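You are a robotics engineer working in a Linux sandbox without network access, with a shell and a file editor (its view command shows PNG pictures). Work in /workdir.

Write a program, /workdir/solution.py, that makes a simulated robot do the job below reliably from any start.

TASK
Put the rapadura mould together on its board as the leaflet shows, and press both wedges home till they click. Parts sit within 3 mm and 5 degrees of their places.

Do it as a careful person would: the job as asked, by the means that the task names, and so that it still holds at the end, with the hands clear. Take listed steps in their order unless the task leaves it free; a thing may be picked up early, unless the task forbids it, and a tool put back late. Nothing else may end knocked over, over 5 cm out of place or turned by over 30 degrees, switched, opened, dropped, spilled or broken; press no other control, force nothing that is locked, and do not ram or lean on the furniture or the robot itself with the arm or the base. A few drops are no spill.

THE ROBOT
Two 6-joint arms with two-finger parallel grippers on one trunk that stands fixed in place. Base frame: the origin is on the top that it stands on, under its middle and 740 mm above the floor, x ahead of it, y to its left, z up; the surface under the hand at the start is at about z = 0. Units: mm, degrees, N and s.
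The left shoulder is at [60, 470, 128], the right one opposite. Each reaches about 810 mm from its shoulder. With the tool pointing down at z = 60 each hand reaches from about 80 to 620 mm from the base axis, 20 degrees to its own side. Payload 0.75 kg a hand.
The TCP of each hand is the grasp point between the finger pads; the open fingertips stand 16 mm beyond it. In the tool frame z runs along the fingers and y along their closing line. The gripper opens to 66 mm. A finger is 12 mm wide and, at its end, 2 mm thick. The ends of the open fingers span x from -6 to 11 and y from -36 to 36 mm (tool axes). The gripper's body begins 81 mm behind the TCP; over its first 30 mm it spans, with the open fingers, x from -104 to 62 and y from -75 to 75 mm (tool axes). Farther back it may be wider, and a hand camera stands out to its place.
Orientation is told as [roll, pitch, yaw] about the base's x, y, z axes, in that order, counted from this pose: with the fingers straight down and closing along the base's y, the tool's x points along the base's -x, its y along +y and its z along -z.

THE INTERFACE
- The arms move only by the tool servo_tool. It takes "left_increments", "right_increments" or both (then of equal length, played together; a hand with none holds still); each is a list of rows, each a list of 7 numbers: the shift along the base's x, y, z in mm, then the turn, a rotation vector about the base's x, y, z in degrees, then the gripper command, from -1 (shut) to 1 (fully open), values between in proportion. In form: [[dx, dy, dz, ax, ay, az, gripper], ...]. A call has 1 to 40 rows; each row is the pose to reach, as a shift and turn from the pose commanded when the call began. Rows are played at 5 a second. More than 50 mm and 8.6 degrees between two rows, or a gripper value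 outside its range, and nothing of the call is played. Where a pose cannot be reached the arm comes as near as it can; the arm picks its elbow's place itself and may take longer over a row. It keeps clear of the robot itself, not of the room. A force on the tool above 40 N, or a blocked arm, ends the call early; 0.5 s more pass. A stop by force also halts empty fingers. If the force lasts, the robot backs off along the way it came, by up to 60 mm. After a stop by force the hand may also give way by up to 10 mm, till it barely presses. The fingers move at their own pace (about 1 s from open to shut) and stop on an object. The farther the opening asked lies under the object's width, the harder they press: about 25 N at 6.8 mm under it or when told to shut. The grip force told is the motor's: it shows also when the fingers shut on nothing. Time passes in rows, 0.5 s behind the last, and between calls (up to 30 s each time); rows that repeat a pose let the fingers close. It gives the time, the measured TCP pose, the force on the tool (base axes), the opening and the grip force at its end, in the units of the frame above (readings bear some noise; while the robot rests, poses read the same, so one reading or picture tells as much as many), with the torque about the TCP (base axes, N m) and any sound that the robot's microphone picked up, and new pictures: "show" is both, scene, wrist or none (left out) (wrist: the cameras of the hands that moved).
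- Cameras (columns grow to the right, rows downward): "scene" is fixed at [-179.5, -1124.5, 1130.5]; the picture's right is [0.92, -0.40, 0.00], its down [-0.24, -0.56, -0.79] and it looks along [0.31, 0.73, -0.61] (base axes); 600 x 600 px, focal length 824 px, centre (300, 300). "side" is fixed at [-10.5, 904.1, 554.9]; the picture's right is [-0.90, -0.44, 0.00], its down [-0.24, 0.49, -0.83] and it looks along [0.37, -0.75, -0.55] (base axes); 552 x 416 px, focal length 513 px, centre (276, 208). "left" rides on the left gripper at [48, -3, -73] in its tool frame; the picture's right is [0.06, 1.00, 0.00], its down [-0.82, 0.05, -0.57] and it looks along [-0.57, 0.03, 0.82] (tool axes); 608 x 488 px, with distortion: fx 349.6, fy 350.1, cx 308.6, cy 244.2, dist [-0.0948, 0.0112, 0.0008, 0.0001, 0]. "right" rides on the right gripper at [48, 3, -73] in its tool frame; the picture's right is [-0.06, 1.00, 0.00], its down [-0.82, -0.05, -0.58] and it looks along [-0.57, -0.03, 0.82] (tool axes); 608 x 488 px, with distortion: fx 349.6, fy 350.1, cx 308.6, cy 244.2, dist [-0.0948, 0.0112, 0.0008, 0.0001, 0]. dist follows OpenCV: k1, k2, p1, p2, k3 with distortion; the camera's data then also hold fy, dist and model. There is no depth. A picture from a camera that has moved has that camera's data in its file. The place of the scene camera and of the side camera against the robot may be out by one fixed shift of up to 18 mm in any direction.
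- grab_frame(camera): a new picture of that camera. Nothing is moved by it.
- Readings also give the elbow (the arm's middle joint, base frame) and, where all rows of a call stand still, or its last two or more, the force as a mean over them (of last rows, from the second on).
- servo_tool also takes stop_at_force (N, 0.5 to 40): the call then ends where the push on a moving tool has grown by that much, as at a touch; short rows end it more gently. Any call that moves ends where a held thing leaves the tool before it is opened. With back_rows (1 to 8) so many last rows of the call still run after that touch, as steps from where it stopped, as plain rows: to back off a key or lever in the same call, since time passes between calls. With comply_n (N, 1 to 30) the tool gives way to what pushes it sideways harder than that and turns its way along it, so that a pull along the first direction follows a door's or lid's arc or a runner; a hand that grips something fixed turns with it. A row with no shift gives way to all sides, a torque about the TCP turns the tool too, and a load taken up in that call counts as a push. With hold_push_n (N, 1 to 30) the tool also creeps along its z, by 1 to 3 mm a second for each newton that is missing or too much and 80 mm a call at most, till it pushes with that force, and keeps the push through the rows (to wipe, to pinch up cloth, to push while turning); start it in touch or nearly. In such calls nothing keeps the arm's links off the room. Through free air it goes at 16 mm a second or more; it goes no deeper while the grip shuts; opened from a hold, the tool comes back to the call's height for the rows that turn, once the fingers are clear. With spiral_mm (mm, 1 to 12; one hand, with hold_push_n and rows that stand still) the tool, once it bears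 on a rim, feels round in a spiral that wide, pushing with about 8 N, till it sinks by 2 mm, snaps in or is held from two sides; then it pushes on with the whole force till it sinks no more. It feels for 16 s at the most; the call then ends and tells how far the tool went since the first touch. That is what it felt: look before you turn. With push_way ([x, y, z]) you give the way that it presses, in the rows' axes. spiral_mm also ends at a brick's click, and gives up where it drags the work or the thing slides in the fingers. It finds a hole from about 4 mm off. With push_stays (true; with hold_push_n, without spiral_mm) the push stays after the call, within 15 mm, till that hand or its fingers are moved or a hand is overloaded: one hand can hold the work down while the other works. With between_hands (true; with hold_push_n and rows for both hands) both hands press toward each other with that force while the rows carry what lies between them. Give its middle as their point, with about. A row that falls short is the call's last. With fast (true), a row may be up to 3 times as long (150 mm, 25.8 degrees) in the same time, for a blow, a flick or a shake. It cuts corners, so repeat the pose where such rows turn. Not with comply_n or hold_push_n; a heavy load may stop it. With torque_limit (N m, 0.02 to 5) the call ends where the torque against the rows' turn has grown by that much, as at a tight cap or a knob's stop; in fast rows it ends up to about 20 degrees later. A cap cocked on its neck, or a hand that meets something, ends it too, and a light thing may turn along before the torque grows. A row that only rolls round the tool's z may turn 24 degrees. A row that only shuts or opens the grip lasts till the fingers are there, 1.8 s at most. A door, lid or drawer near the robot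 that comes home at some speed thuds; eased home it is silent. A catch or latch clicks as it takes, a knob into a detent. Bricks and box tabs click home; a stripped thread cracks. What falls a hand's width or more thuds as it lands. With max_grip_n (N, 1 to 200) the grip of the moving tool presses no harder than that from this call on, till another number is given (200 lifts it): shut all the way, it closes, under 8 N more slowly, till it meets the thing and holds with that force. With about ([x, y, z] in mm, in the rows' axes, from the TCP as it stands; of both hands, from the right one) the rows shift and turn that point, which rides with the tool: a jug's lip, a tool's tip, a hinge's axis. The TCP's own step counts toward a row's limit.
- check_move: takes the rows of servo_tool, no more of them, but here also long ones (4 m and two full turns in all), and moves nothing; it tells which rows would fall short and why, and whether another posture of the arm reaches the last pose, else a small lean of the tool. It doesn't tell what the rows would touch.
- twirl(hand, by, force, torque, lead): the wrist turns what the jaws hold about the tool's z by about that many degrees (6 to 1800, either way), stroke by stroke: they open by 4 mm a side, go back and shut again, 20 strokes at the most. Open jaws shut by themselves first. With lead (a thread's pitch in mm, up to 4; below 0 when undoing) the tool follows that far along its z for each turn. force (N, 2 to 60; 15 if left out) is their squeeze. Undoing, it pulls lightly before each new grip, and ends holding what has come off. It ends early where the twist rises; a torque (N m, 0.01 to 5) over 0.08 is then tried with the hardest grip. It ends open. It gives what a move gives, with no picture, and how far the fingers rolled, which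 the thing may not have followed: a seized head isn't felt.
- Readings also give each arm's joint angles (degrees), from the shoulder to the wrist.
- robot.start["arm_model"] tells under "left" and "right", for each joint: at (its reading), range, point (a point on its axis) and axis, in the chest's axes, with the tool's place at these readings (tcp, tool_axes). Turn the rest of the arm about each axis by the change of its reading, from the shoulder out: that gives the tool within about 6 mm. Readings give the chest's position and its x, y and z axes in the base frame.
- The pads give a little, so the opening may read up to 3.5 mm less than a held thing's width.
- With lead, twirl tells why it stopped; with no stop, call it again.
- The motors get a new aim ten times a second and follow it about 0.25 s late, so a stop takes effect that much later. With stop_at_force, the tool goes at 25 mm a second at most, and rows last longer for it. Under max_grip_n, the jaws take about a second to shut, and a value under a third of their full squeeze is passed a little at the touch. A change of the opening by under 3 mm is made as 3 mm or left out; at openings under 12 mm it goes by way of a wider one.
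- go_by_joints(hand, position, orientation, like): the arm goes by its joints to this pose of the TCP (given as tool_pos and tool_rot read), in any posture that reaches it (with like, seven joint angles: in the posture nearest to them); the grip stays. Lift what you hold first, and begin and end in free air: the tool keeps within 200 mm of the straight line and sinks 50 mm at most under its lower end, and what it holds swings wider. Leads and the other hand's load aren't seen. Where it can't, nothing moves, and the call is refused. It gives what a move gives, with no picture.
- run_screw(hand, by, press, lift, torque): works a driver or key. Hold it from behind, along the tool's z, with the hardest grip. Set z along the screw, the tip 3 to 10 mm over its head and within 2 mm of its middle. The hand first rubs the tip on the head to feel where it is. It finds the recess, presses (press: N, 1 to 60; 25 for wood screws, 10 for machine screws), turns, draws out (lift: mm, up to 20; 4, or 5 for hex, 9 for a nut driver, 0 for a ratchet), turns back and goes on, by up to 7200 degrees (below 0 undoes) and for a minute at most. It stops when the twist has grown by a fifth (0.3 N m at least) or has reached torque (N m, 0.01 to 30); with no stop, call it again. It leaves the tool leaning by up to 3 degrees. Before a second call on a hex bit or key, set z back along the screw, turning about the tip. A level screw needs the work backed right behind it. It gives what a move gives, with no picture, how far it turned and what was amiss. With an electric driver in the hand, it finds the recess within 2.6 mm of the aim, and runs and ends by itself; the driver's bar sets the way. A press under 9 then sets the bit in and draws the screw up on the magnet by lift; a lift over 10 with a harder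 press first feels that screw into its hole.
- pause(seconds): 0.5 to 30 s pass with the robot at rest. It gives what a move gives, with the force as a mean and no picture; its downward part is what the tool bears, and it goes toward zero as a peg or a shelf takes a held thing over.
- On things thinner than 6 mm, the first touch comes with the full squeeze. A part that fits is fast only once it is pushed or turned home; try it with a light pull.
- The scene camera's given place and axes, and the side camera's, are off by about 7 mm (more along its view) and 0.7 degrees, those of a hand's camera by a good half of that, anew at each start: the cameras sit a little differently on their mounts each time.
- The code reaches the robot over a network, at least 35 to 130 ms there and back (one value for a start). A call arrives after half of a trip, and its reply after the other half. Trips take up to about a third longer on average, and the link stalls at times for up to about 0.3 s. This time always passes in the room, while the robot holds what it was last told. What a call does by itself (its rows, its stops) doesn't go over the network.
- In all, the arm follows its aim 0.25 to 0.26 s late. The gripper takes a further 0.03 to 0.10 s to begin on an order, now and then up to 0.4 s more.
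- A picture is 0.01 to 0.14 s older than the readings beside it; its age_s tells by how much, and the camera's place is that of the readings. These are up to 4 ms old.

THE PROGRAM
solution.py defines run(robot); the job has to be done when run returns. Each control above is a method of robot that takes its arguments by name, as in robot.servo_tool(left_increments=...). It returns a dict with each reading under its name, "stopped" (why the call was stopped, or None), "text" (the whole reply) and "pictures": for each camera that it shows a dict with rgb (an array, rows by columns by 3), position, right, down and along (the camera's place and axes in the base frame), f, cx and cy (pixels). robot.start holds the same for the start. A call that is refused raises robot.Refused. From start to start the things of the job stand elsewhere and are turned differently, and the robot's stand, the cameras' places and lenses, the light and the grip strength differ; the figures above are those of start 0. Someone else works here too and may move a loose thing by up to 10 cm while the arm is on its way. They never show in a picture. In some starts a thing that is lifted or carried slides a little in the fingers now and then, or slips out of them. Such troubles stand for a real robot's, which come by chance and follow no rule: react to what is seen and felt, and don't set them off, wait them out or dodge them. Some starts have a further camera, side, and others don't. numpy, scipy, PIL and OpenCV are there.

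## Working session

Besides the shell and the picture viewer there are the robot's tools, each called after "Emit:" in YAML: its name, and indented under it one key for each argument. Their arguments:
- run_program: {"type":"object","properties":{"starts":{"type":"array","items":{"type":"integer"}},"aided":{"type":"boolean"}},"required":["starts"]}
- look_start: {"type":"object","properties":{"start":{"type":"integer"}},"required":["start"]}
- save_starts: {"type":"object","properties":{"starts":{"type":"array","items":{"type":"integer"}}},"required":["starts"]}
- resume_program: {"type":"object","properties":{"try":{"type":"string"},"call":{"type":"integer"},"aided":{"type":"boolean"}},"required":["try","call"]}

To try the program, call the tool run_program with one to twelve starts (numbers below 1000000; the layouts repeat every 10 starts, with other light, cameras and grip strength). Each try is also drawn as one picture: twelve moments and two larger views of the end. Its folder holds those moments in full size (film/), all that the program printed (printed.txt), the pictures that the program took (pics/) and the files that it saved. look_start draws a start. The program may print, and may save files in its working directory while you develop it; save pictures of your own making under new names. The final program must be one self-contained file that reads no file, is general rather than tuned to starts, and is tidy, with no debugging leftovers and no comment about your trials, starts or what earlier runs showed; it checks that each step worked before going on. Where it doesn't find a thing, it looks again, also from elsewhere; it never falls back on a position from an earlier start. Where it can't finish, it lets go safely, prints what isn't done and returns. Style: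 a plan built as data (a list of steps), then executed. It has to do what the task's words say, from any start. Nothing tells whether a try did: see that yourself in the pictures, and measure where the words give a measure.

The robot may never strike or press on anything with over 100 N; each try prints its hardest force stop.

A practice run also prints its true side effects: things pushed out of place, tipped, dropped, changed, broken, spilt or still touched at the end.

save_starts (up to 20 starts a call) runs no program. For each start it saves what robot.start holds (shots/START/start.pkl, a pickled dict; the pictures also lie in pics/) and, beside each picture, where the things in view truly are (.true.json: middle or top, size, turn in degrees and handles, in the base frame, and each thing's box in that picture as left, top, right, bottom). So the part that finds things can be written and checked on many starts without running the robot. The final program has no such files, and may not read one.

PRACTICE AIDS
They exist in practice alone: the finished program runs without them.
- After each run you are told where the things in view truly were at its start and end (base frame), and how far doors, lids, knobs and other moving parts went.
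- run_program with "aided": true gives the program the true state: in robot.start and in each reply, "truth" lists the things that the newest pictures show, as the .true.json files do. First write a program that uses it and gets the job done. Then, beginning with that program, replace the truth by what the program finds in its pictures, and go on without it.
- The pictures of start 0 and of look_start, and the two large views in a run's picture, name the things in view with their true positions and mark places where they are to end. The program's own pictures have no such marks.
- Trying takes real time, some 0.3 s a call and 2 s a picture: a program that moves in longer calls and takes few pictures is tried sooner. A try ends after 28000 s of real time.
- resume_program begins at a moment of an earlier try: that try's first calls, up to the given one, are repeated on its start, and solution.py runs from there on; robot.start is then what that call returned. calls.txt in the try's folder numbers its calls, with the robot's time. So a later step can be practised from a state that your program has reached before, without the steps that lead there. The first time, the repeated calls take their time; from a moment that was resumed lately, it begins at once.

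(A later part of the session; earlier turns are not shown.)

```bash
cd /workdir; ls; wc -l src/*.py; cat build.sh; cat src/p3_arm.py
```

```text
build.sh
dev
pics
runs
shots
solution.py
src
src_ctx3
src_ctx4
src_ctx5
src_ctx6
start0
v
   35 src/logger.py
   92 src/p1_geometry.py
  129 src/p2_shapes.py
  207 src/p2_vision.py
  275 src/p3_arm.py
   59 src/p4_estimate.py
  290 src/p5_scene.py
  106 src/p5b_fallen.py
  216 src/p6_grasp.py
  514 src/p7_job.py
    6 src/stub_est.py
   12 src/x_check.py
   25 src/x_drop.py
   17 src/x_drop2.py
   11 src/x_fric.py
   18 src/x_survey.py
 2012 total
#!/bin/bash
cd /workdir; cat src/p1_geometry.py src/p2_shapes.py src/p2_vision.py src/p3_arm.py src/p4_estimate.py src/p5_scene.py src/p5b_fallen.py src/p6_grasp.py src/p7_job.py > solution.py
if [ "$1" = final ]; then python3 dev/strip.py; else if [ -n "$1" ]; then cat src/$1.py >> solution.py; fi; cat src/logger.py >> solution.py; fi
python3 -c "import solution"
# ---------------------------------------------------------------- arms

class Chain:
    """Kinematics of one arm."""
    JOINTS = [0, 1, 3, 4, 5, 6]

    def __init__(self, model, chest):
        self.zero, self.limits, points, axes = (
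            np.array(model[key], float)[self.JOINTS] for key in ("at", "range", "point", "axis"))
        self.points = points + chest
        self.axes = axes / norm(axes, axis=1, keepdims=True)
        self.tool = pose(np.add(model["tcp"], chest), squared_up(np.transpose(model["tool_axes"])))
        shoulder, elbow, wrist = self.points[[1, 2, 4]]
        self.wrist, self.span = apply(inv(self.tool), wrist), norm(elbow - shoulder) + norm(wrist - elbow)

    def forward(self, joints):
        """The tool's pose, and its change per degree of each joint."""
        link, axes, points = np.eye(4), [], []
        for axis, point, angle in zip(self.axes, self.points, joints - self.zero):
            axes.append(link[:3, :3] @ axis)
            points.append(apply(link, point))
            rotation = turn(axis * angle)
            link = link @ pose(point - rotation @ point, rotation)
        tool = link @ self.tool
        levers = np.radians(np.cross(axes, tool[:3, 3] - points))
        return tool, np.vstack([levers.T, np.transpose(axes)])

    def solve(self, goal, joints):
        """Joint angles near the given ones that reach the goal, or None."""
        if norm(apply(goal, self.wrist) - self.points[1]) > self.span:
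            return None
        joints = np.array(joints, float)
        for _ in range(40):
            tool, slopes = self.forward(joints)
            miss = difference(goal, tool)
            if norm(miss) < 0.005:
                return joints
            step = np.linalg.solve(slopes.T @ slopes + 1e-4 * np.eye(6), slopes.T @ miss)
            joints += step * min(1, 15 / np.abs(step).max())
            if joints[4] < 0:
                joints[3:] = joints[3] + 180, -joints[4], joints[5] + 180
        return None


class Friction:
    """Learns how far each joint trails its command: a sag, and a band to either side of it."""

    def __init__(self):
        self.state = np.array([[0, 0.13], [0, 0.98], [-0.28, 0.37], [0, 0.15], [-0.15, 0.28], [0, 0.14]])
        self.spread = np.array([np.diag([0.25, 0.15 * band]) ** 2 for band in self.state[:, 1]])

    @staticmethod
    def terms(sense, reach):
        return np.column_stack([np.ones(6), sense * [1, 0.36 + 0.0016 * reach, 1, 1, 1, 1]])

    def lead(self, sense, reach):
        """How far the command has to lie ahead for joints that move in the given senses."""
        shoulder_sag = np.array([0, 0.96 - 0.0045 * reach, 0, 0, 0, 0])
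        return shoulder_sag + (self.terms(sense, reach) * self.state).sum(1)

    def learn(self, lag, sense, reach, travel):
        surprise = np.clip(lag - self.lead(sense, reach), -1, 1)
        drift = 0.03 + 0.005 * min(travel, 50)
        for joint, terms in enumerate(self.terms(sense, reach)):
            spread = self.spread[joint]
            spread += np.diag([drift, 0.1 * drift]) ** 2
            if sense[joint]:
                gain = spread @ terms / (terms @ spread @ terms + 0.18 ** 2)
                self.state[joint] += gain * surprise[joint]
                spread -= np.outer(gain, terms @ spread)


class Arm:
    """Moves one hand through true poses, making up for joint friction and reading errors."""
    FULL_OPENING = 66.0
    MOST_WAIST, LEAST_ELBOW, LEAST_WRIST = 75.5, 22, 12

    def __init__(self, robot, side, estimate):
        self.robot, self.side, self.estimate = robot, side, estimate
        self.chain = Chain(robot.start["arm_model"][side], np.array(robot.start["chest position"]))
        self.limits = self.chain.limits + (3, -3)
        self.limits[0, 1], self.limits[2, 0], self.limits[4, 0] = self.MOST_WAIST, self.LEAST_ELBOW, self.LEAST_WRIST
        self.friction = Friction()
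        self.note(robot.start)
        self.aim = self.resting_aim()
        self.mount = inv(self.reading) @ camera_pose(robot.start["pictures"][side])
        self.grip_command, self.clicked = 1.0, False
        self.view = None
        self.held = self.hold = self.last_seating = self.lost = None

    def note(self, reply):
        self.reply = reply
        roll, pitch, yaw = reply[self.side + "_tool_rot"]
        self.reading = hand(*reply[self.side + "_tool_pos"], yaw, pitch, roll)
        rounded = np.array(reply[self.side + "_joint angles"])[Chain.JOINTS]
        exact = self.chain.solve(self.reading, rounded)
        self.joints = rounded if exact is None else exact
        self.opening = reply[self.side + "_opening"]
        self.force = np.array(reply[self.side + "_wrist_force"])

    @property
    def tool(self):
        return self.estimate.tool(self)

    @property
    def camera(self):
        return self.estimate.camera(self)

    def posture(self, goal, near=None):
        """Readings at which the tool truly is at the goal, whatever the joints' limits; or None."""
        offsets = self.estimate.joint_offsets(self)
        joints = self.chain.solve(goal, (self.joints if near is None else near) + offsets)
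        return None if joints is None else wrapped(joints - offsets)

    def joints_for(self, goal, near=None, margin=0):
        """The posture for the goal, or None where that is out of reach."""
        joints, (low, high) = self.posture(goal, near), self.limits.T
        within = joints is not None and np.all((joints > low + 6 * margin) & (joints < high - margin))
        return joints if within else None

    def can_use(self, tool, rise):
        joints = self.joints_for(tool, margin=1)
        return joints is not None and self.joints_for(shifted(tool, z=rise), joints, margin=1) is not None

    def effort(self, start, goal):
        """A cost of working at the goal: less for a small turn, and with the camera towards the shoulder."""
        if not self.can_use(goal, 50):
            return np.inf
        outward = goal[:2, 3] - self.chain.points[0, :2]
        swing = abs(wrapped(yaw_of(goal) - yaw_of(start)))
        return 1 + goal[:2, 0] @ outward / norm(outward) + swing / 200

    def raised(self, tool, height):
        """The pose brought up to that height at least, and drawn in or ahead if the arm's reach asks for it."""
        inward, high = (self.chain.points[0] - tool[:3, 3])[:2], shifted(tool, z=max(height - tool[2, 3], 0))
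        shifts = [pull * inward / norm(inward) + (ahead, 0) for pull, ahead in product(range(0, 100, 10), (0, 15, 30))]
        for shift in sorted(shifts, key=norm):
            if self.joints_for(shifted(high, *shift), margin=0.3) is not None:
                return shifted(high, *shift)
        return high

    def facing(self, point, bearing, distance, slant):
        """A pose in which the camera looks at the point from that side, past the fingers, or None."""
        ray = turn((0, 0, bearing)) @ turn((0, slant, 0)) @ (0, 0, -1)
        for yaw in (180, 150, 210, 120, 240, 90, 270):
            level = hand(yaw=bearing + yaw)[:3, :3]
            axis = np.cross(level @ turn((0, -14, 0))[:, 2], ray)
            axes = turn(axis * np.degrees(np.arcsin(norm(axis))) / norm(axis)) @ level
            tool = pose(point - distance * ray - axes @ self.mount[:3, 3], axes)
            if self.joints_for(tool, margin=1) is not None:
                return tool
        return None

    def reach_of(self, tool):
        return norm(tool[:2, 3] - self.chain.points[0, :2])

    def resting_aim(self):
        sag = self.friction.lead(np.zeros(6), self.reach_of(self.reading))
        return self.chain.forward(self.joints + sag)[0]

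    def follow(self, path, touching=False, **options):
        """Plays the poses of the path, one a row."""
        start = rest = joints = self.joints
        sense, aims = np.zeros(6), [self.aim]
        for goal in path:
            wanted = self.posture(goal, joints)
            if wanted is None or np.abs(np.clip(wanted, *self.limits.T) - wanted).max() > 5:
                raise Trouble(f"the {self.side} arm cannot reach {goal[:3, 3].round()}")
            joints = np.clip(wanted, *self.limits.T)
            gap = joints - rest
            sense = np.where(np.abs(gap) > 0.06, np.sign(gap), np.where(gap * sense >= 0, sense, 0))
            rest = np.where(sense != 0, joints, rest)
            command = rest + self.friction.lead(sense, self.reach_of(goal))
            aims += between(aims[-1], self.chain.forward(command)[0], 48, 8.3)
        for first in range(1, len(aims), 40):
            if self.send(aims[first:first + 40], **options):
                break
        travel = np.abs(self.joints - start)
        self.estimate.age(self, travel)
        if not touching and not self.reply["stopped"]:
            self.friction.learn(command - self.joints, sense, self.reach_of(self.reading), travel.max())
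        return self.reply["stopped"]

    def send(self, aims, **options):
        rows = [[*difference(aim, self.aim).tolist(), self.grip_command] for aim in aims]
        self.note(self.robot.servo_tool(**{self.side + "_increments": rows}, **options))
        self.aim = self.reading if self.reply["stopped"] else aims[-1]
        if self.reply["stopped"] or self.reply.get("heard"): print('   !!', self.reply["stopped"], self.reply.get("heard"), self.opening, self.tool[:3, 3])  # dev
        self.clicked |= any(sound in self.reply.get("heard", "") for sound in ("snap", "click"))
        if self.held and (self.opening < 5 or "left the tool" in (self.reply["stopped"] or "")):
            self.held, self.lost = None, Part(self.held, self.tool @ self.hold)
            raise Trouble(f"the {self.lost.shape.name} has slipped out of the fingers")
        return self.reply["stopped"]

    def can_follow(self, path, joints):
        for goal in path:
            before, joints = joints, self.joints_for(goal, joints)
            if joints is None or np.abs(joints - before).max() > 90:
                return False
        return True

    def way(self, start, goal, step):
        """Poses up to the goal: on the straight line where the joints allow it, else as the joints go."""
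        straight = between(start, goal, step, step / 5)
        first, last = self.posture(start), self.posture(goal)
        if first is None or last is None or len(straight) < 3 or self.can_follow(straight, first):
            return straight
        count = max(len(straight), int(np.abs(last - first).max() / (step / 5)))
        offsets = self.estimate.joint_offsets(self)
        curved = [self.chain.forward(joints + offsets)[0] for joints in np.linspace(first, last, count + 1)]
        line = np.linspace(start[:3, 3], goal[:3, 3], count + 1)
        turning = [pose(point, tool[:3, :3]) for point, tool in zip(line, curved)]
        if self.can_follow(turning, first):
            return turning[1:]
        return [self.raised(tool, point[2]) for point, tool in zip(line, curved)][1:]

    def lowest(self, tool):
        """The height of the held part's lowest corner, with the tool at that pose."""
        return apply(tool @ self.hold, self.held.corners)[:, 2].min()

    def kept_up(self, start, way):
        """The way, raised wherever the held part would swing down on it."""
        floor = min(self.lowest(start), self.lowest(way[-1]), 110)
        dips = [floor - self.lowest(tool) for tool in way]
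        return [self.raised(tool, tool[2, 3] + dip) if dip > 1 else tool for tool, dip in zip(way, dips)]

    def go(self, *goals, step=35, **options):
        """Moves through the goals, `step` mm a row."""
        path = [self.tool]
        for goal in goals:
            way = self.way(path[-1], goal, step)
            path += self.kept_up(path[-1], way) if self.held else way
        return self.follow(path[1:] + path[-1:], **options)

    def move(self, *goals, **options):
        """Goes through free air, where a stop means trouble."""
        if self.go(*goals, **options):
            raise Trouble(f"the {self.side} arm was stopped: {self.reply['stopped']}")

    def dipped(self, tool, depth):
        """Where the pose gets when the shoulder alone lowers it by that depth."""
        lowered = self.joints + (0, np.degrees(depth / self.reach_of(tool)), 0, 0, 0, 0)
        return self.chain.forward(lowered)[0] @ inv(self.chain.forward(self.joints)[0]) @ tool

    def push(self, *depths):
        """Aims ever deeper under the tool, up to a click.

        Only the shoulder is moved: it is the joint that gives way, so the tool doesn't wander when it meets something.
        """
        start = self.tool
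        for before, depth in zip((0, *depths), depths):
            path = [self.dipped(start, part) for part in (*np.arange(before + 3, depth, 3), depth, depth)]
            if self.follow(path, touching=True) or self.clicked:
                break
            print('   push', depth, difference(self.tool, start), self.force) if len(depths) > 1 else 0  # dev

    def settle(self, goal, tolerance):
        """Goes to the goal, and corrects till the readings agree with it."""
        for _ in range(4):
            if self.go(goal) or norm(difference(goal, self.tool) * (1, 1, 1, 1.5, 1.5, 1.5)) < tolerance:
                break

    def relax(self):
        """Takes the push off whatever the tool touches."""
        self.send([self.resting_aim()])

    def ask_opening(self, opening):
        """Sets the opening that the fingers take with the next move."""
        self.grip_command = 2 * float(opening) / self.FULL_OPENING - 1

    def grip(self, opening):
        self.ask_opening(opening)
        self.send([self.aim] * 2)
```

```bash
cd /workdir; cat src/p1_geometry.py src/p2_shapes.py
```

```text
"""Puts the rapadura mould together: long slats, cross slats, then the two wedges.

Everything is found with the hand cameras, by fitting the parts' edges to the
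pictures. The same fits keep an estimate of how far each arm truly lies from its
readings. Poses are 4x4 matrices in the base frame; units are mm and degrees.
"""
from collections import Counter
from dataclasses import dataclass
from functools import cached_property, lru_cache
from itertools import product

import cv2
import numpy as np
from numpy.linalg import inv, norm
from scipy.spatial.distance import cdist
from scipy.spatial.transform import Rotation


class Trouble(Exception):
    """A step did not work."""


# ---------------------------------------------------------------- geometry

def turn(vector):
    return cv2.Rodrigues(np.radians(np.array(vector, float)))[0]


def turn_of(rotation):
    return np.degrees(cv2.Rodrigues(rotation[:3, :3])[0].ravel())


def squared_up(rotation):
    left, _, right = np.linalg.svd(rotation)
    return left @ right


def pose(position=(0, 0, 0), rotation=np.eye(3)):
    matrix = np.eye(4)
    matrix[:3, :3], matrix[:3, 3] = rotation, position
    return matrix


def placed(x=0, y=0, z=0, yaw=0, pitch=0, roll=0):
    return pose((x, y, z), turn((0, 0, yaw)) @ turn((0, pitch, 0)) @ turn((roll, 0, 0)))


def nudge(six):
    return pose(six[:3], turn(six[3:]))


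def nudge_of(matrix):
    return np.r_[matrix[:3, 3], turn_of(matrix)]


def shifted(matrix, x=0, y=0, z=0):
    return pose((x, y, z)) @ matrix


def apply(matrix, points):
    return np.asarray(points) @ matrix[:3, :3].T + matrix[:3, 3]


def yaw_of(matrix):
    return np.degrees(np.arctan2(matrix[1, 0], matrix[0, 0]))


def wrapped(angle, period=360):
    return (angle + period / 2) % period - period / 2


def difference(goal, start):
    """Shift and turn, in base axes, that lead from one pose to another."""
    return np.r_[goal[:3, 3] - start[:3, 3], turn_of(goal[:3, :3] @ start[:3, :3].T)]


def between(start, goal, shift, angle):
    """Poses along the straight way to the goal, at most `shift` and `angle` apart."""
    way = difference(goal, start)
    count = int(np.ceil(max(norm(way[:3]) / shift, norm(way[3:]) / angle, 1e-6)))
    return [pose(start[:3, 3] + way[:3] * share, turn(way[3:] * share) @ start[:3, :3])
            for share in np.arange(1, count + 1) / count]


DOWN = pose(rotation=np.diag([-1.0, 1.0, -1.0]))


def hand(*place, **named):
    """The pose of a tool that points down, turned as `placed` does."""
    return placed(*place, **named) @ DOWN


# ---------------------------------------------------------------- shapes

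class Prism:
    """A polygon drawn out along one axis of its frame."""

    def __init__(self, profile, axis, low, high, frame=np.eye(4)):
        self.profile, self.axis, self.low, self.high = np.array(profile, float), axis, low, high
        self.frame, self.plane = frame, [k for k in range(3) if k != axis]
        ends = np.array([np.insert(self.profile, axis, at, axis=1) for at in (low, high)])
        self.box = ends.min((0, 1)), ends.max((0, 1))
        first, last = apply(frame, ends)
        self.corners = np.concatenate([first, last])
        self.edges = np.concatenate([np.stack(pair, 1) for pair in (
            (first, last), (first, np.roll(first, 1, 0)), (last, np.roll(last, 1, 0)))])

    def moved(self, place):
        return Prism(self.profile, self.axis, self.low, self.high, place @ self.frame)

    def distance(self, points):
        """How far the nearest of the points is from the box around the prism."""
        local = apply(inv(self.frame), points)
        beyond = np.maximum(self.box[0] - local, local - self.box[1])
        return (norm(np.maximum(beyond, 0), axis=1) + np.minimum(beyond.max(1), 0)).min()

    def hides(self, points, eye):
        """Which of the points lie behind the prism, seen from the eye."""
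        def cross(a, b):
            return a[..., 0] * b[..., 1] - a[..., 1] * b[..., 0]

        def nonzero(values):
            return np.where(np.abs(values) < 1e-9, 1e-9, values)

        points, eye = apply(inv(self.frame), points), apply(inv(self.frame), eye)
        rays = eye - points
        ends = (np.array([[self.low], [self.high]]) - points[:, self.axis]) / nonzero(rays[:, self.axis])
        enter = np.maximum(ends.min(0), 0.4 / norm(rays, axis=1))
        leave = np.minimum(ends.max(0), 1)
        sides = np.roll(self.profile, -1, 0) - self.profile
        to_sides, flat = self.profile - points[:, None, self.plane], rays[:, None, self.plane]
        slant = nonzero(cross(flat, sides))
        depth, share = cross(to_sides, sides) / slant, cross(to_sides, flat) / slant
        hits = (share >= 0) & (share < 1) & (depth > enter[:, None])
        return (leave > enter) & ((hits.sum(1) % 2 == 1) | (hits & (depth < leave[:, None])).any(1))


class Shape:
    """A part. Its origin is on its foot, x runs along it and z points up."""

    def __init__(self, name, colour, prisms):
        self.name, self.colour, self.prisms = name, colour, prisms
        self.finest_gap = 3 if len(prisms) == 1 else 7
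        self.edges = np.concatenate([prism.edges for prism in prisms])
        self.corners = np.concatenate([prism.corners for prism in prisms])
        self.foot = self.corners[self.corners[:, 2] == 0]
        self.low, self.high = self.corners.min(0), self.corners.max(0)
        self.middle, self.size = (self.low + self.high) / 2, self.high - self.low
        self.outline = np.linspace(self.edges[:, 0], self.edges[:, 1], 7).reshape(-1, 3)

    def moved(self, place):
        return [prism.moved(place) for prism in self.prisms]


def block(x0, x1, y0, y1, z0, z1):
    return Prism([(x0, z0), (x1, z0), (x1, z1), (x0, z1)], 1, y0, y1)


def slots(middles, top, floor, half_width, chamfer=(0, 0)):
    """The outline of slots in a level edge, from high x to low x."""
    flank = [(half_width + chamfer[0], top), (half_width, top - chamfer[1]), (half_width, floor)]
    flank = flank if chamfer[0] else flank[1:]
    outline = flank + [(-x, z) for x, z in reversed(flank)]
    return [(middle + x, z) for middle in sorted(middles, reverse=True) for x, z in outline]


GROOVES = (66, 0, -66)
NOTCHES = (-105, -35, 35, 105)
BOARD_TOP, GROOVE_FLOOR, LUG_TOP = 30, 25, 56


def board_prisms():
    grooved = [(-110, 0), (110, 0), (110, BOARD_TOP),
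               *slots(GROOVES, BOARD_TOP, GROOVE_FLOOR, 6.55, (1.5, 1.5)), (-110, BOARD_TOP)]
    stop = [(-138, BOARD_TOP), (-112.4, BOARD_TOP), (-112.4, LUG_TOP - 4.7), (-117.1, LUG_TOP), (-138, LUG_TOP)]
    ramp = [(121.8, BOARD_TOP), (150, BOARD_TOP), (150, LUG_TOP), (126.6, LUG_TOP)]
    return [Prism(grooved, 0, -141.1, 141.1),
            block(141.1, 175, -110, 110, 0, BOARD_TOP), block(-175, -141.1, -110, 110, 0, BOARD_TOP),
            Prism(stop, 1, 17, 49), Prism(stop, 1, -49, -17), Prism(ramp, 1, 15, 51), Prism(ramp, 1, -51, -15)]


BOARD = Shape("board", "brown", board_prisms())
LONG = Shape("long slat", "brown", [Prism(
    [(-140, 0), (140, 0), (140, 41), *slots(NOTCHES, 41, 22.5, 6.7, (2, 2.5)), (-140, 41)], 1, -6, 6)])
CROSS = Shape("cross slat", "yellow", [Prism(
    [(-92, 36), (92, 36), (92, 0), *slots(GROOVES, 0, 18.5, 6.7), (-92, 0)], 1, -6, 6)])
WEDGE = Shape("wedge", "red", [Prism([(0, 0), (9, 0), (21.3, 62), (0, 62)], 1, -15, 15)])
POCKET = Shape("pocket", "brown", [block(-20, 35, -22, 22, -6, 16)])
# The room behind the board in which the leaflet leans, in the board's axes.
LEAFLET = Shape("leaflet", "white", [block(-190, 190, 195 + 0.45 * z, 400, z, z + 54) for z in range(0, 270, 54)])

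# The outline of one shut finger in tool axes, as its camera sees it: far flank, tip, near flank, root.
FINGER = np.array([(-26.8, 6.8, -52), (-2, -0.1, 16.6), (8, 0.35, 17.7), (17.8, 23.6, -33.2),
                   (23.2, 70, -40.5), (-26.8, 70, -62)])
FINGERTIP = 17
PADS = np.array([3, 0, 9])


def finger_outlines(opening):
    return [(FINGER + (0, opening / 2, 0)) * (1, side, 1) for side in (1, -1)]


@lru_cache
def gripper(opening):
    """Boxes around the fingers, and then around their roots, their rail and the cameras, in tool axes."""
    half = opening / 2
    fingers = [block(-4 - 0.4 * up, 9 + 0.2 * up, *sorted((side * half, side * (half + 0.46 * up))),
                     FINGERTIP - up, FINGERTIP - up + 12.5) for up in (12.5, 25, 37.5, 50) for side in (1, -1)]
    return Shape("gripper", "black", fingers + [
        block(-27, 24, -36 - half, 36 + half, -81, -33), block(-30, 30, -75, 75, -115, -81),
        block(40, 78, -24, 24, -81, -61), block(-104, 78, -32, 32, -200, -81)])


class Fingers:
    """The sharp outline of both fingers, as a shape to fit."""
    prisms, finest_gap = (), 7

    def __init__(self, opening):
        self.edges = np.concatenate([np.stack([line[:3], line[1:4]], 1) for line in finger_outlines(opening)])
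```

```bash
cd /workdir; cat src/p4_estimate.py src/p5_scene.py src/p5b_fallen.py
```

```text
# ---------------------------------------------------------------- calibration

class Estimate:
    """A Kalman filter on each arm's joint offsets and camera mount, and on the board's place."""
    FIRST = {"left": 0, "right": 12}

    def __init__(self):
        arm = [1, 1.2, 1.2, 2.5, 2.5, 2.5, 3, 3, 5, 0.4, 0.4, 0.4]
        self.state = np.zeros(27)
        self.spread = np.diag(np.square(arm + arm + [15, 15, 3]))

    def joint_offsets(self, arm):
        return self.state[self.FIRST[arm.side]:][:6]

    def tool(self, arm):
        return arm.chain.forward(arm.joints + self.joint_offsets(arm))[0]

    def mount(self, arm):
        return arm.mount @ nudge(self.state[self.FIRST[arm.side]:][6:12])

    def camera(self, arm):
        return self.tool(arm) @ self.mount(arm)

    @property
    def board(self):
        x, y, yaw = self.state[24:]
        return placed(x, y, 0, yaw)

    def suppose_mount(self, arm, shift):
        self.state[self.FIRST[arm.side]:][6:9] = shift

    def suppose_board(self, place):
        self.state[24:] = *place[:2, 3], yaw_of(place)

    def age(self, arm, travel):
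        """The offsets change a little with every move."""
        joints = self.FIRST[arm.side] + np.arange(6)
        self.spread[joints, joints] += np.array([0.3, 1, 1, 1, 2, 1]) * (0.001 + 0.002 * travel + 0.0005 * travel.max())

    def fit(self, view, shape, place_now, freedom, blockers=(), learn_above=1.0):
        """Fits a shape whose pose in the camera's axes is expected at place_now().

        `freedom` is the covariance of how far the shape may lie from there for reasons of its own.
        A fit that scores above `learn_above` also corrects the estimate.
        """
        state, guess, slopes = self.state, place_now(), []
        for unit in np.eye(len(state)):
            self.state = state + 0.02 * unit
            slopes.append(nudge_of(inv(guess) @ place_now()) / 0.02)
        self.state = state
        link = self.spread @ np.array(slopes)
        fit = fit_shape(shape, np.transpose(slopes) @ link + freedom, (view, guess, blockers))
        if fit.score > learn_above and fit.count > 40:
            gain = link @ inv(fit.prior)
            self.state = state + gain @ fit.change
            self.spread = self.spread - gain @ (fit.prior - fit.spread) @ gain.T
        return fit


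# ---------------------------------------------------------------- what is where

@dataclass(eq=False)
class Part:
    shape: Shape
    place: np.ndarray

    @property
    def middle(self):
        return apply(self.place, self.shape.middle)

    @property
    def spine(self):
        """Points along the middle of the part."""
        return apply(self.place, self.shape.middle + np.outer(np.linspace(-0.4, 0.4, 15), (self.shape.size[0], 0, 0)))

    @property
    def stands(self):
        """Whether it is upright on the table, or in its pocket."""
        return self.place[2, 2] > 0.98 and self.place[2, 3] < 12

    @property
    def pocket(self):
        return POCKET.moved(self.place) if self.shape is WEDGE and self.stands and self.place[2, 3] > 3 else []

    @property
    def prisms(self):
        return self.shape.moved(self.place) + self.pocket


@dataclass(eq=False)
class Seat:
    """Where a part belongs, in the board's axes.

    On its way down the part dips into the mould at `entry` above that place, and the fit gets tight at `gate`.
    `slack` is how well it has to be lined up, along and across. `side` tells the hand that puts it in.
    """
    shape: Shape
    place: np.ndarray
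    entry: float
    gate: float
    slack: tuple
    side: str

    @property
    def release(self):
        """How high above its place the part may be let go."""
        return max(self.gate - 4, 0)

    @property
    def places(self):
        """A slat fits either way round."""
        return [self.place] if self.shape is WEDGE else [self.place, self.place @ placed(yaw=180)]


@dataclass
class Search:
    """How one kind of loose part is looked for, where it stands and where it lies."""
    heights: tuple
    foot: float
    sigmas: tuple
    yaw_step: int
    mistakes: list
    least_score: float
    lying_colour: str
    lying_sigmas: tuple


SEARCHES = {
    LONG: Search((4, 20, 40), 0, (8, 3, 0.3, 0.5, 0.1, 2), 3, [placed(x) for x in range(-70, 71, 23)], 0.55,
                 "light brown", (6, 3, 3, 4, 2.5, 2.5)),
    CROSS: Search((36,), 0, (6, 3, 0.3, 0.5, 0.1, 2), 3, [placed(x) for x in range(-60, 61, 15)], 0.6,
                  "light yellow", (6, 3, 3, 4, 2.5, 2.5)),
    WEDGE: Search((42, 66), 6, (3, 3, 0.5, 1, 1.5, 12), 15,
                  [placed(10, yaw=yaw) @ placed(-10) for yaw in range(0, 360, 45)], 0.61, "red", (3, 3, 3, 5, 5, 6)),
}
TABLE = (0, 700, -400, 700)


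def swung(hold, angle):
    """How a part sits in the fingers after it has swung about their pads."""
    return pose(PADS) @ placed(pitch=angle) @ pose(-PADS) @ hold


class Scene:
    """What the hand cameras have found: the board, the parts seated on it and the loose ones."""

    def __init__(self, robot):
        self.robot, self.estimate = robot, Estimate()
        self.arms = {side: Arm(robot, side, self.estimate) for side in ("left", "right")}
        self.board_found = False
        self.mould, self.filled, self.loose, self.missed, self.pockets = BOARD, [], [], [], []
        for arm in self.arms.values():
            self.find_mount(arm, View(robot.start["pictures"][arm.side]))

    def find_mount(self, arm, view):
        """Learns how the camera sits on the hand, from the fingers in its picture."""
        def fit_from(shift, learn_above=1.0):
            self.estimate.suppose_mount(arm, shift)
            return self.estimate.fit(view, Fingers(arm.opening), lambda: inv(self.estimate.mount(arm)),
                                     leeway((0.1,) * 3 + (0.02,) * 3), learn_above=learn_above)

        shifts = [(0, 0, 0), *product((-3, 3), (-3, 3), (-5, 5)), *product((-7, 0, 7), (-7, 0, 7), (0,))]
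        fit_from(max(shifts, key=lambda shift: fit_from(shift).score - 0.005 * norm(shift)), learn_above=0.6)

    @property
    def board(self):
        return self.estimate.board

    def other(self, arm):
        return self.arms["right" if arm.side == "left" else "left"]

    def mark(self, seat, filled):
        self.filled = [other for other in self.filled if other is not seat] + [seat] * filled
        parts = [prism for other in self.filled for prism in other.shape.moved(other.place)]
        self.mould = Shape("mould", "brown", BOARD.prisms + parts)

    def doubt(self, part):
        """Notes that the part is no longer where it was last known."""
        self.loose = [other for other in self.loose if other is not part]
        self.missed.append(part)

    def parts(self, shape):
        return [part for part in self.loose if part.shape is shape]

    def prisms(self, without=None):
        """Everything that stands on the table."""
        loose = [prism for part in self.loose if part is not without for prism in part.prisms]
        return loose + (self.mould.moved(self.board) if self.board_found else [])

    def obstacles(self, without=None):
        return self.prisms(without) + self.pockets + LEAFLET.moved(self.board)

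    def blockers(self, arm, prisms):
        """The prisms, and the other hand if it is at work, in the camera's axes."""
        other, to_camera = self.other(arm), inv(arm.camera)
        other_hand = gripper(round(other.opening)).moved(other.tool) if other.held else []
        return [prism.moved(to_camera) for prism in prisms + other_hand]

    def look(self, arm):
        """Takes a picture; measures the held part and the mould in it."""
        arm.view = View(self.robot.grab_frame(camera=arm.side)["pictures"][arm.side])
        for outline in finger_outlines(arm.opening):
            arm.view.cover(apply(inv(self.estimate.mount(arm)), outline), 7)
        if arm.held:
            self.measure_hold(arm)
        if self.board_found:
            self.measure_board(arm)
        arm.view.camera = arm.camera

    def measure_hold(self, arm):
        """Refines how the part sits in the fingers, and follows it where it has slid or swung."""
        closing = np.abs(arm.hold[1, :3]).argmax()
        axes = [[1, 0, 2], [0, 1, 2], [0, 2, 1]][closing]

        def fitted(swing, slide, shifts=(1.2, 0.3, 3), turns=(0.5, 3, 0.4)):
            seating = shifted(swung(arm.last_seating, swing), *(-slide * arm.tool[2, :3]))
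            freedom = leeway((*np.take(shifts, axes), *np.take(turns, axes)), apply(inv(seating), PADS))
            fit = fit_shape(arm.held, freedom, (arm.view, inv(self.estimate.mount(arm)) @ seating, ()))
            return fit.score * (fit.count > 20), seating @ nudge(fit.change)

        best, hold = fitted(0, 0, (0.6, 0.3, 0.6), (0.5, 0.35, 0.4))
        if best > 0.5:
            arm.hold = hold
        for slips, least in (([(0, 0)], 0.55), (product((0, -8, 8, -15, 15, -22, 22, -30, 30), (0, 7, 14)), 0.65)):
            score, hold = max((fitted(*slip) for slip in slips), key=lambda pair: pair[0])
            if score > best + 0.05 or best < 0.5: print('      still', round(best, 2), 'slid', round(score, 2), nudge_of(inv(arm.last_seating) @ hold))  # dev
            if score > max(best + 0.08, least):
                arm.hold = arm.last_seating = hold
            best = max(best, score)
            if best > 0.65:
                break

    def watch(self, arm):
        """Measures from the side, with the free hand's camera, how the other hand holds its part."""
        holder = self.other(arm)
        self.look(arm)
        guesses = [holder.tool @ swung(holder.hold, swing) @ placed(along, 0, -slide)
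                   for swing, along, slide in product((0, -9, 9), (0, -10, 10), (0, 8))]
        freedom = leeway((4, 0.5, 3, 0.7, 3, 0.4), apply(inv(holder.hold), PADS))
        place, fit = self.measure(arm, holder.held, guesses, freedom, self.prisms())
        change = nudge_of(inv(holder.tool @ holder.hold) @ place)
        print('      watch', round(fit.score, 2), fit.count, change)  # dev
        if fit.score > 0.6 and fit.count > 40:
            holder.hold = holder.last_seating = holder.hold @ nudge(change * (1, 0, 1, 0, 1, 0))

    def measure_board(self, arm):
        held = [Part(holder.held, holder.tool @ holder.hold) for holder in self.arms.values() if holder.held]
        in_front = [prism for part in self.loose + held for prism in part.prisms]
        return self.estimate.fit(arm.view, self.mould, lambda: inv(arm.camera) @ self.board,
                                 leeway((0.3,) * 3 + (0.06,) * 3), self.blockers(arm, in_front), learn_above=0.42)

    def find_board(self, arm):
        matches = colour_matches(arm.view, arm.camera, "brown", BOARD.size[:2], (5, 28), (100, 650, -150, 450),
                                 range(-120, -59, 2), 1)
        for x, y, yaw in matches:
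            self.estimate.suppose_board(placed(x, y, 0, yaw))
            self.board_found = self.measure_board(arm).score > 0.5
        return self.board_found

    def measure(self, arm, shape, guesses, freedom, prisms, learn_above=1.0):
        """Where the last picture shows a part that is about at one of the guesses, and the fit."""
        blockers = self.blockers(arm, prisms)

        def fit_at(guess, learn_above=1.0):
            if shape is WEDGE and not arm.view.shows(shape, inv(arm.camera) @ guess):
                return Fit(np.zeros(6), freedom, freedom)
            pocket = [prism.moved(inv(arm.camera)) for prism in Part(shape, guess).pocket]
            return self.estimate.fit(arm.view, shape, lambda: inv(arm.camera) @ guess, freedom,
                                     blockers + pocket, learn_above)

        best = max(guesses, key=lambda guess: fit_at(guess).merit) if len(guesses) > 1 else guesses[0]
        fit = fit_at(best, learn_above)
        return best @ nudge(freedom @ inv(fit.prior) @ fit.change), fit

    def on_board(self, point):
        return np.all(np.abs(apply(inv(self.board), point)[:2]) < BOARD.high[:2] + 8)

    def in_the_way(self, part):
        """Whether a loose part lies where the mould goes."""
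        outline = apply(inv(self.board) @ part.place, part.shape.outline)
        return np.all(np.abs(outline[:, :2]) < (150, 100), axis=1).any()

    def spot(self, arm, shape):
        """Notes the loose parts of one kind that the last picture shows whole."""
        search = SEARCHES[shape]
        for x, y, yaw in colour_matches(arm.view, arm.camera, shape.colour, shape.size[:2], search.heights, TABLE,
                                        range(0, 180, search.yaw_step), 8):
            if self.on_board((x, y, 0)):
                continue
            guess = placed(x, y, search.foot, yaw) @ placed(-shape.middle[0])
            place, fit = self.measure(arm, shape, [guess @ mistake for mistake in search.mistakes],
                                      leeway(search.sigmas, shape.middle * (1, 1, 0)), self.mould.moved(self.board))
            if fit.score > search.least_score and fit.count > 25:
                self.add_if_new(Part(shape, place))

    def add_if_new(self, part):
        if all(prism.distance(part.spine) > 2 for prism in self.prisms()):
            self.loose.append(part)

    def spot_fallen(self, views, missed):
        """Notes the parts of one kind that lie in any way around where one was missed."""
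        shape, search = missed.shape, SEARCHES[missed.shape]
        volume = Volume(views, search.lying_colour, missed.middle)
        volume.explain([prism for seat in self.filled for prism in seat.shape.moved(self.board @ seat.place)
                        if seat.shape is shape])
        landings = [placed(*missed.place[:2, 3], z, yaw_of(missed.place)) for z in (0, BOARD_TOP)]
        for _ in range(5):
            volume.explain([prism for part in self.parts(shape) for prism in shape.moved(part.place)])
            guesses = volume.best_places(shape, 3) + landings
            if not guesses:
                break
            place, fit = fit_anyhow(views, shape, guesses, self.prisms())
            part, landings = Part(shape, place), []
            print('     fallen?', round(fit.score, 2), fit.count, part.middle, 'up', place[2, :3].round(2).tolist())  # dev
            if fit.score > 0.62 and fit.support > shape.size.max() / 3:
                standing = placed(*place[:2, 3], search.foot * (place[2, 3] > 3), yaw_of(place))
                self.add_if_new(Part(shape, standing) if part.stands else part)
            volume.explain(shape.moved(guesses[0]))

    def confirm(self, arm, part, first):
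        """Measures a part from near, the first time with wider doubts. False where it is not there any more."""
        shape, search = part.shape, SEARCHES[part.shape]
        mistakes = [pose(sign * 7 * axis) for axis in np.eye(3)[:2 if part.stands else 3] for sign in (1, -1)]
        freedom = leeway(search.lying_sigmas, shape.middle)
        if part.stands:
            freedom = leeway(np.minimum(search.sigmas, 5 if first else 2), shape.middle * (1, 1, 0))
            mistakes = mistakes if shape is WEDGE else search.mistakes
        guesses = [part.place] + [part.place @ mistake for mistake in mistakes if first]
        place, fit = self.measure(arm, shape, guesses, freedom, self.prisms(without=part), search.least_score)
        print('     confirm', round(fit.score, 2), fit.count, nudge_of(inv(part.place) @ place)) if not part.stands or fit.score < 0.65 else 0  # dev
        if fit.score > search.least_score:
            part.place = place
        return fit.score > search.least_score

    def in_seat(self, arm, seat):
        """The part that the last picture shows in or on the seat, or None."""
        goal = self.board @ seat.place
        sigmas = (1.5, 2.5, 3, 2.5, 4, 0.7) if seat.shape is WEDGE else (1.5, 1, 3, 2.5, 1.5, 0.7)
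        guesses = [shifted(goal, z=lift) for lift in np.arange(0, seat.entry + 1, 9)]
        place, fit = self.measure(arm, seat.shape, guesses, leeway(sigmas), self.prisms())
        print('     in seat', round(fit.score, 2), fit.count, nudge_of(inv(goal) @ place))  # dev
        return Part(seat.shape, place) if fit.score > 0.57 else None

    def height_in(self, seat, part):
        """How far the highest end of the part is above its place."""
        foot = seat.shape.foot
        return (apply(inv(self.board @ seat.place) @ part.place, foot) - foot)[:, 2].max()


# ---------------------------------------------------------------- fallen parts

def skin(shape):
    """Points spread over the part's faces, slots left aside, and for each the outward normal times its area."""
    outline = cv2.convexHull(shape.prisms[0].profile.astype(np.float32))[:, 0].astype(float)
    corners = Prism(outline, 1, shape.low[1], shape.high[1]).corners
    points, areas = [], []
    for face in ((0, 1, 2, 3), (4, 5, 6, 7), (0, 1, 5, 4), (1, 2, 6, 5), (2, 3, 7, 6), (3, 0, 4, 7)):
        a, b, c, d = corners[list(face)]
        counts = np.ceil(np.sqrt([norm(b - a), norm(d - a)]) * 0.65)
        area = np.cross(c - a, d - b) / 2 / counts.prod()
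        for u, v in product(*((np.arange(count) + 0.5) / count for count in counts)):
            points.append((a + u * (b - a)) * (1 - v) + (d + u * (c - d)) * v - shape.middle)
            areas.append(area * np.sign(area @ points[-1]))
    return np.array(points), np.array(areas)


class Volume:
    """The room above the table around a point: how much each bit of it has a colour in all views."""
    PITCH = 2.5

    def __init__(self, views, colour, centre):
        self.views, self.maps = views, [view.colours[colour].copy() for view in views]
        self.origin = np.array([centre[0] - 220, centre[1] - 220, 0])
        points = self.origin + self.PITCH * np.moveaxis(np.mgrid[:177, :177, :42], 0, -1)
        seen = [apply(inv(view.camera), points.reshape(177, -1, 3)) for view in views]
        self.pixels = [view.project(local).astype(np.float32) for view, local in zip(views, seen)]
        self.visible = np.array([view.sees(local) for view, local in zip(views, seen)])
        self.values = None

    def explain(self, prisms):
        """Takes known things out of the colour maps, and builds the volume from the rest."""
        for view, colour_map in zip(self.views, self.maps):
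            known = np.zeros(colour_map.shape, np.uint8)
            for prism in prisms:
                edges = np.linspace(prism.edges[:, 0], prism.edges[:, 1], 8).reshape(-1, 3)
                outline = cv2.convexHull(view.project(apply(inv(view.camera), edges)).round().astype(np.int32))
                cv2.fillPoly(known, [outline], 1)
            np.minimum(colour_map, 0, out=colour_map, where=cv2.dilate(known, np.ones((5, 5))) > 0)
        votes = [View.sample(colour_map, pixels) for colour_map, pixels in zip(self.maps, self.pixels)]
        mean = (self.visible * votes).sum(0) / np.maximum(self.visible.sum(0), 2.5)
        self.values = np.pad(mean.reshape(177, 177, 42) - 0.3, 1, constant_values=-1)

    def best_places(self, shape, most):
        """Poses in which the shape's faces hold the most colour. Of a slat, the steep faces count little."""
        sides = 1 if shape is WEDGE else 0.1
        random, (points, areas) = np.random.default_rng(0), skin(shape)
        seeds = self.origin + self.PITCH * (np.argwhere(self.values > 0.3) - 1)
        if len(seeds) < 30:
            return []

        def worth(middles, turns):
            axes = turns.as_matrix()
            cells = np.rint((points @ axes.transpose(0, 2, 1) + middles[:, None] - self.origin) / self.PITCH) + 1
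            cells = np.clip(cells, 0, np.subtract(self.values.shape, 1)).astype(int)
            weights = np.clip(axes[:, 2] @ areas.T + sides * norm(areas, axis=1), 0, norm(areas, axis=1))
            return (self.values[cells[..., 0], cells[..., 1], cells[..., 2]] * weights).sum(1)

        count = 12000
        angles = random.normal(size=(count, 3)) * (180, 8, 15) + 90 * random.integers(4, size=(count, 3)) * (
            0, shape is WEDGE, 1)
        middles, turns = random.choice(seeds, count) - (0, 0, 8), Rotation.from_euler("ZYX", angles, degrees=True)
        worths = worth(middles, turns)
        for size in np.geomspace(1, 0.08, 60):
            keep = np.argsort(-worths)[:max(int(0.9 * len(worths)), 300)]
            middles, turns, worths = middles[keep], turns[keep], worths[keep]
            steps = size * random.normal(size=(len(keep), 6)) * (random.random((len(keep), 6)) < 0.5)
            new_middles = middles + turns.apply(steps[:, :3] * (shape.size / 6 + 5))
            new_turns = turns * Rotation.from_rotvec(steps[:, 3:] * 25 / (shape.size.max() - shape.size + 50))
            new_worths = worth(new_middles, new_turns)
            better = new_worths > worths
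            middles[better], worths[better] = new_middles[better], new_worths[better]
            turns = Rotation.from_quat(np.where(better[:, None], new_turns.as_quat(), turns.as_quat()))
        places = []
        for index in np.argsort(-worths)[:np.count_nonzero(worths > 100)]:
            place = pose(middles[index], turns[index].as_matrix()) @ pose(-shape.middle)
            corners = apply(place, shape.corners)
            if all(cdist(corners, apply(other, shape.corners)).min(1).mean() > 7 for other in places):
                places.append(place)
        return places[:most]


def lookalikes(shape):
    """Turns of a part about its middle that hardly change its outline."""
    turns = product((0, 180), (0, 90, 180, 270) if shape is WEDGE else (0,))
    return [pose(shape.middle) @ placed(yaw=yaw, roll=roll) @ pose(-shape.middle) for roll, yaw in turns]


def fit_anyhow(views, shape, guesses, prisms):
    """The pose near one of the guesses, or a turn of it that looks alike, in which the edges fit all views best."""
    to_cameras = [inv(view.camera) for view in views]
    blockers = [[prism.moved(to_camera) for prism in prisms] for to_camera in to_cameras]

    def fitted(guess):
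        sigmas = (4, 3, 3, 8, 8, 15) if shape is WEDGE else (12, 3, 4, 10, 1.5, 1.5)
        fit = fit_shape(shape, leeway(sigmas, shape.middle),
                        *((view, to @ guess, near) for view, to, near in zip(views, to_cameras, blockers)))
        return guess @ nudge(fit.change), fit

    place, _ = max((fitted(guess @ alike) for guess in guesses for alike in lookalikes(shape)),
                   key=lambda pair: pair[1].support)
    shifts = (0,) if shape is WEDGE else (0, -35, 35, -68, 68)
    return max((fitted(place @ placed(shift) @ alike) for shift in shifts for alike in lookalikes(shape)),
               key=lambda pair: pair[1].support)
```

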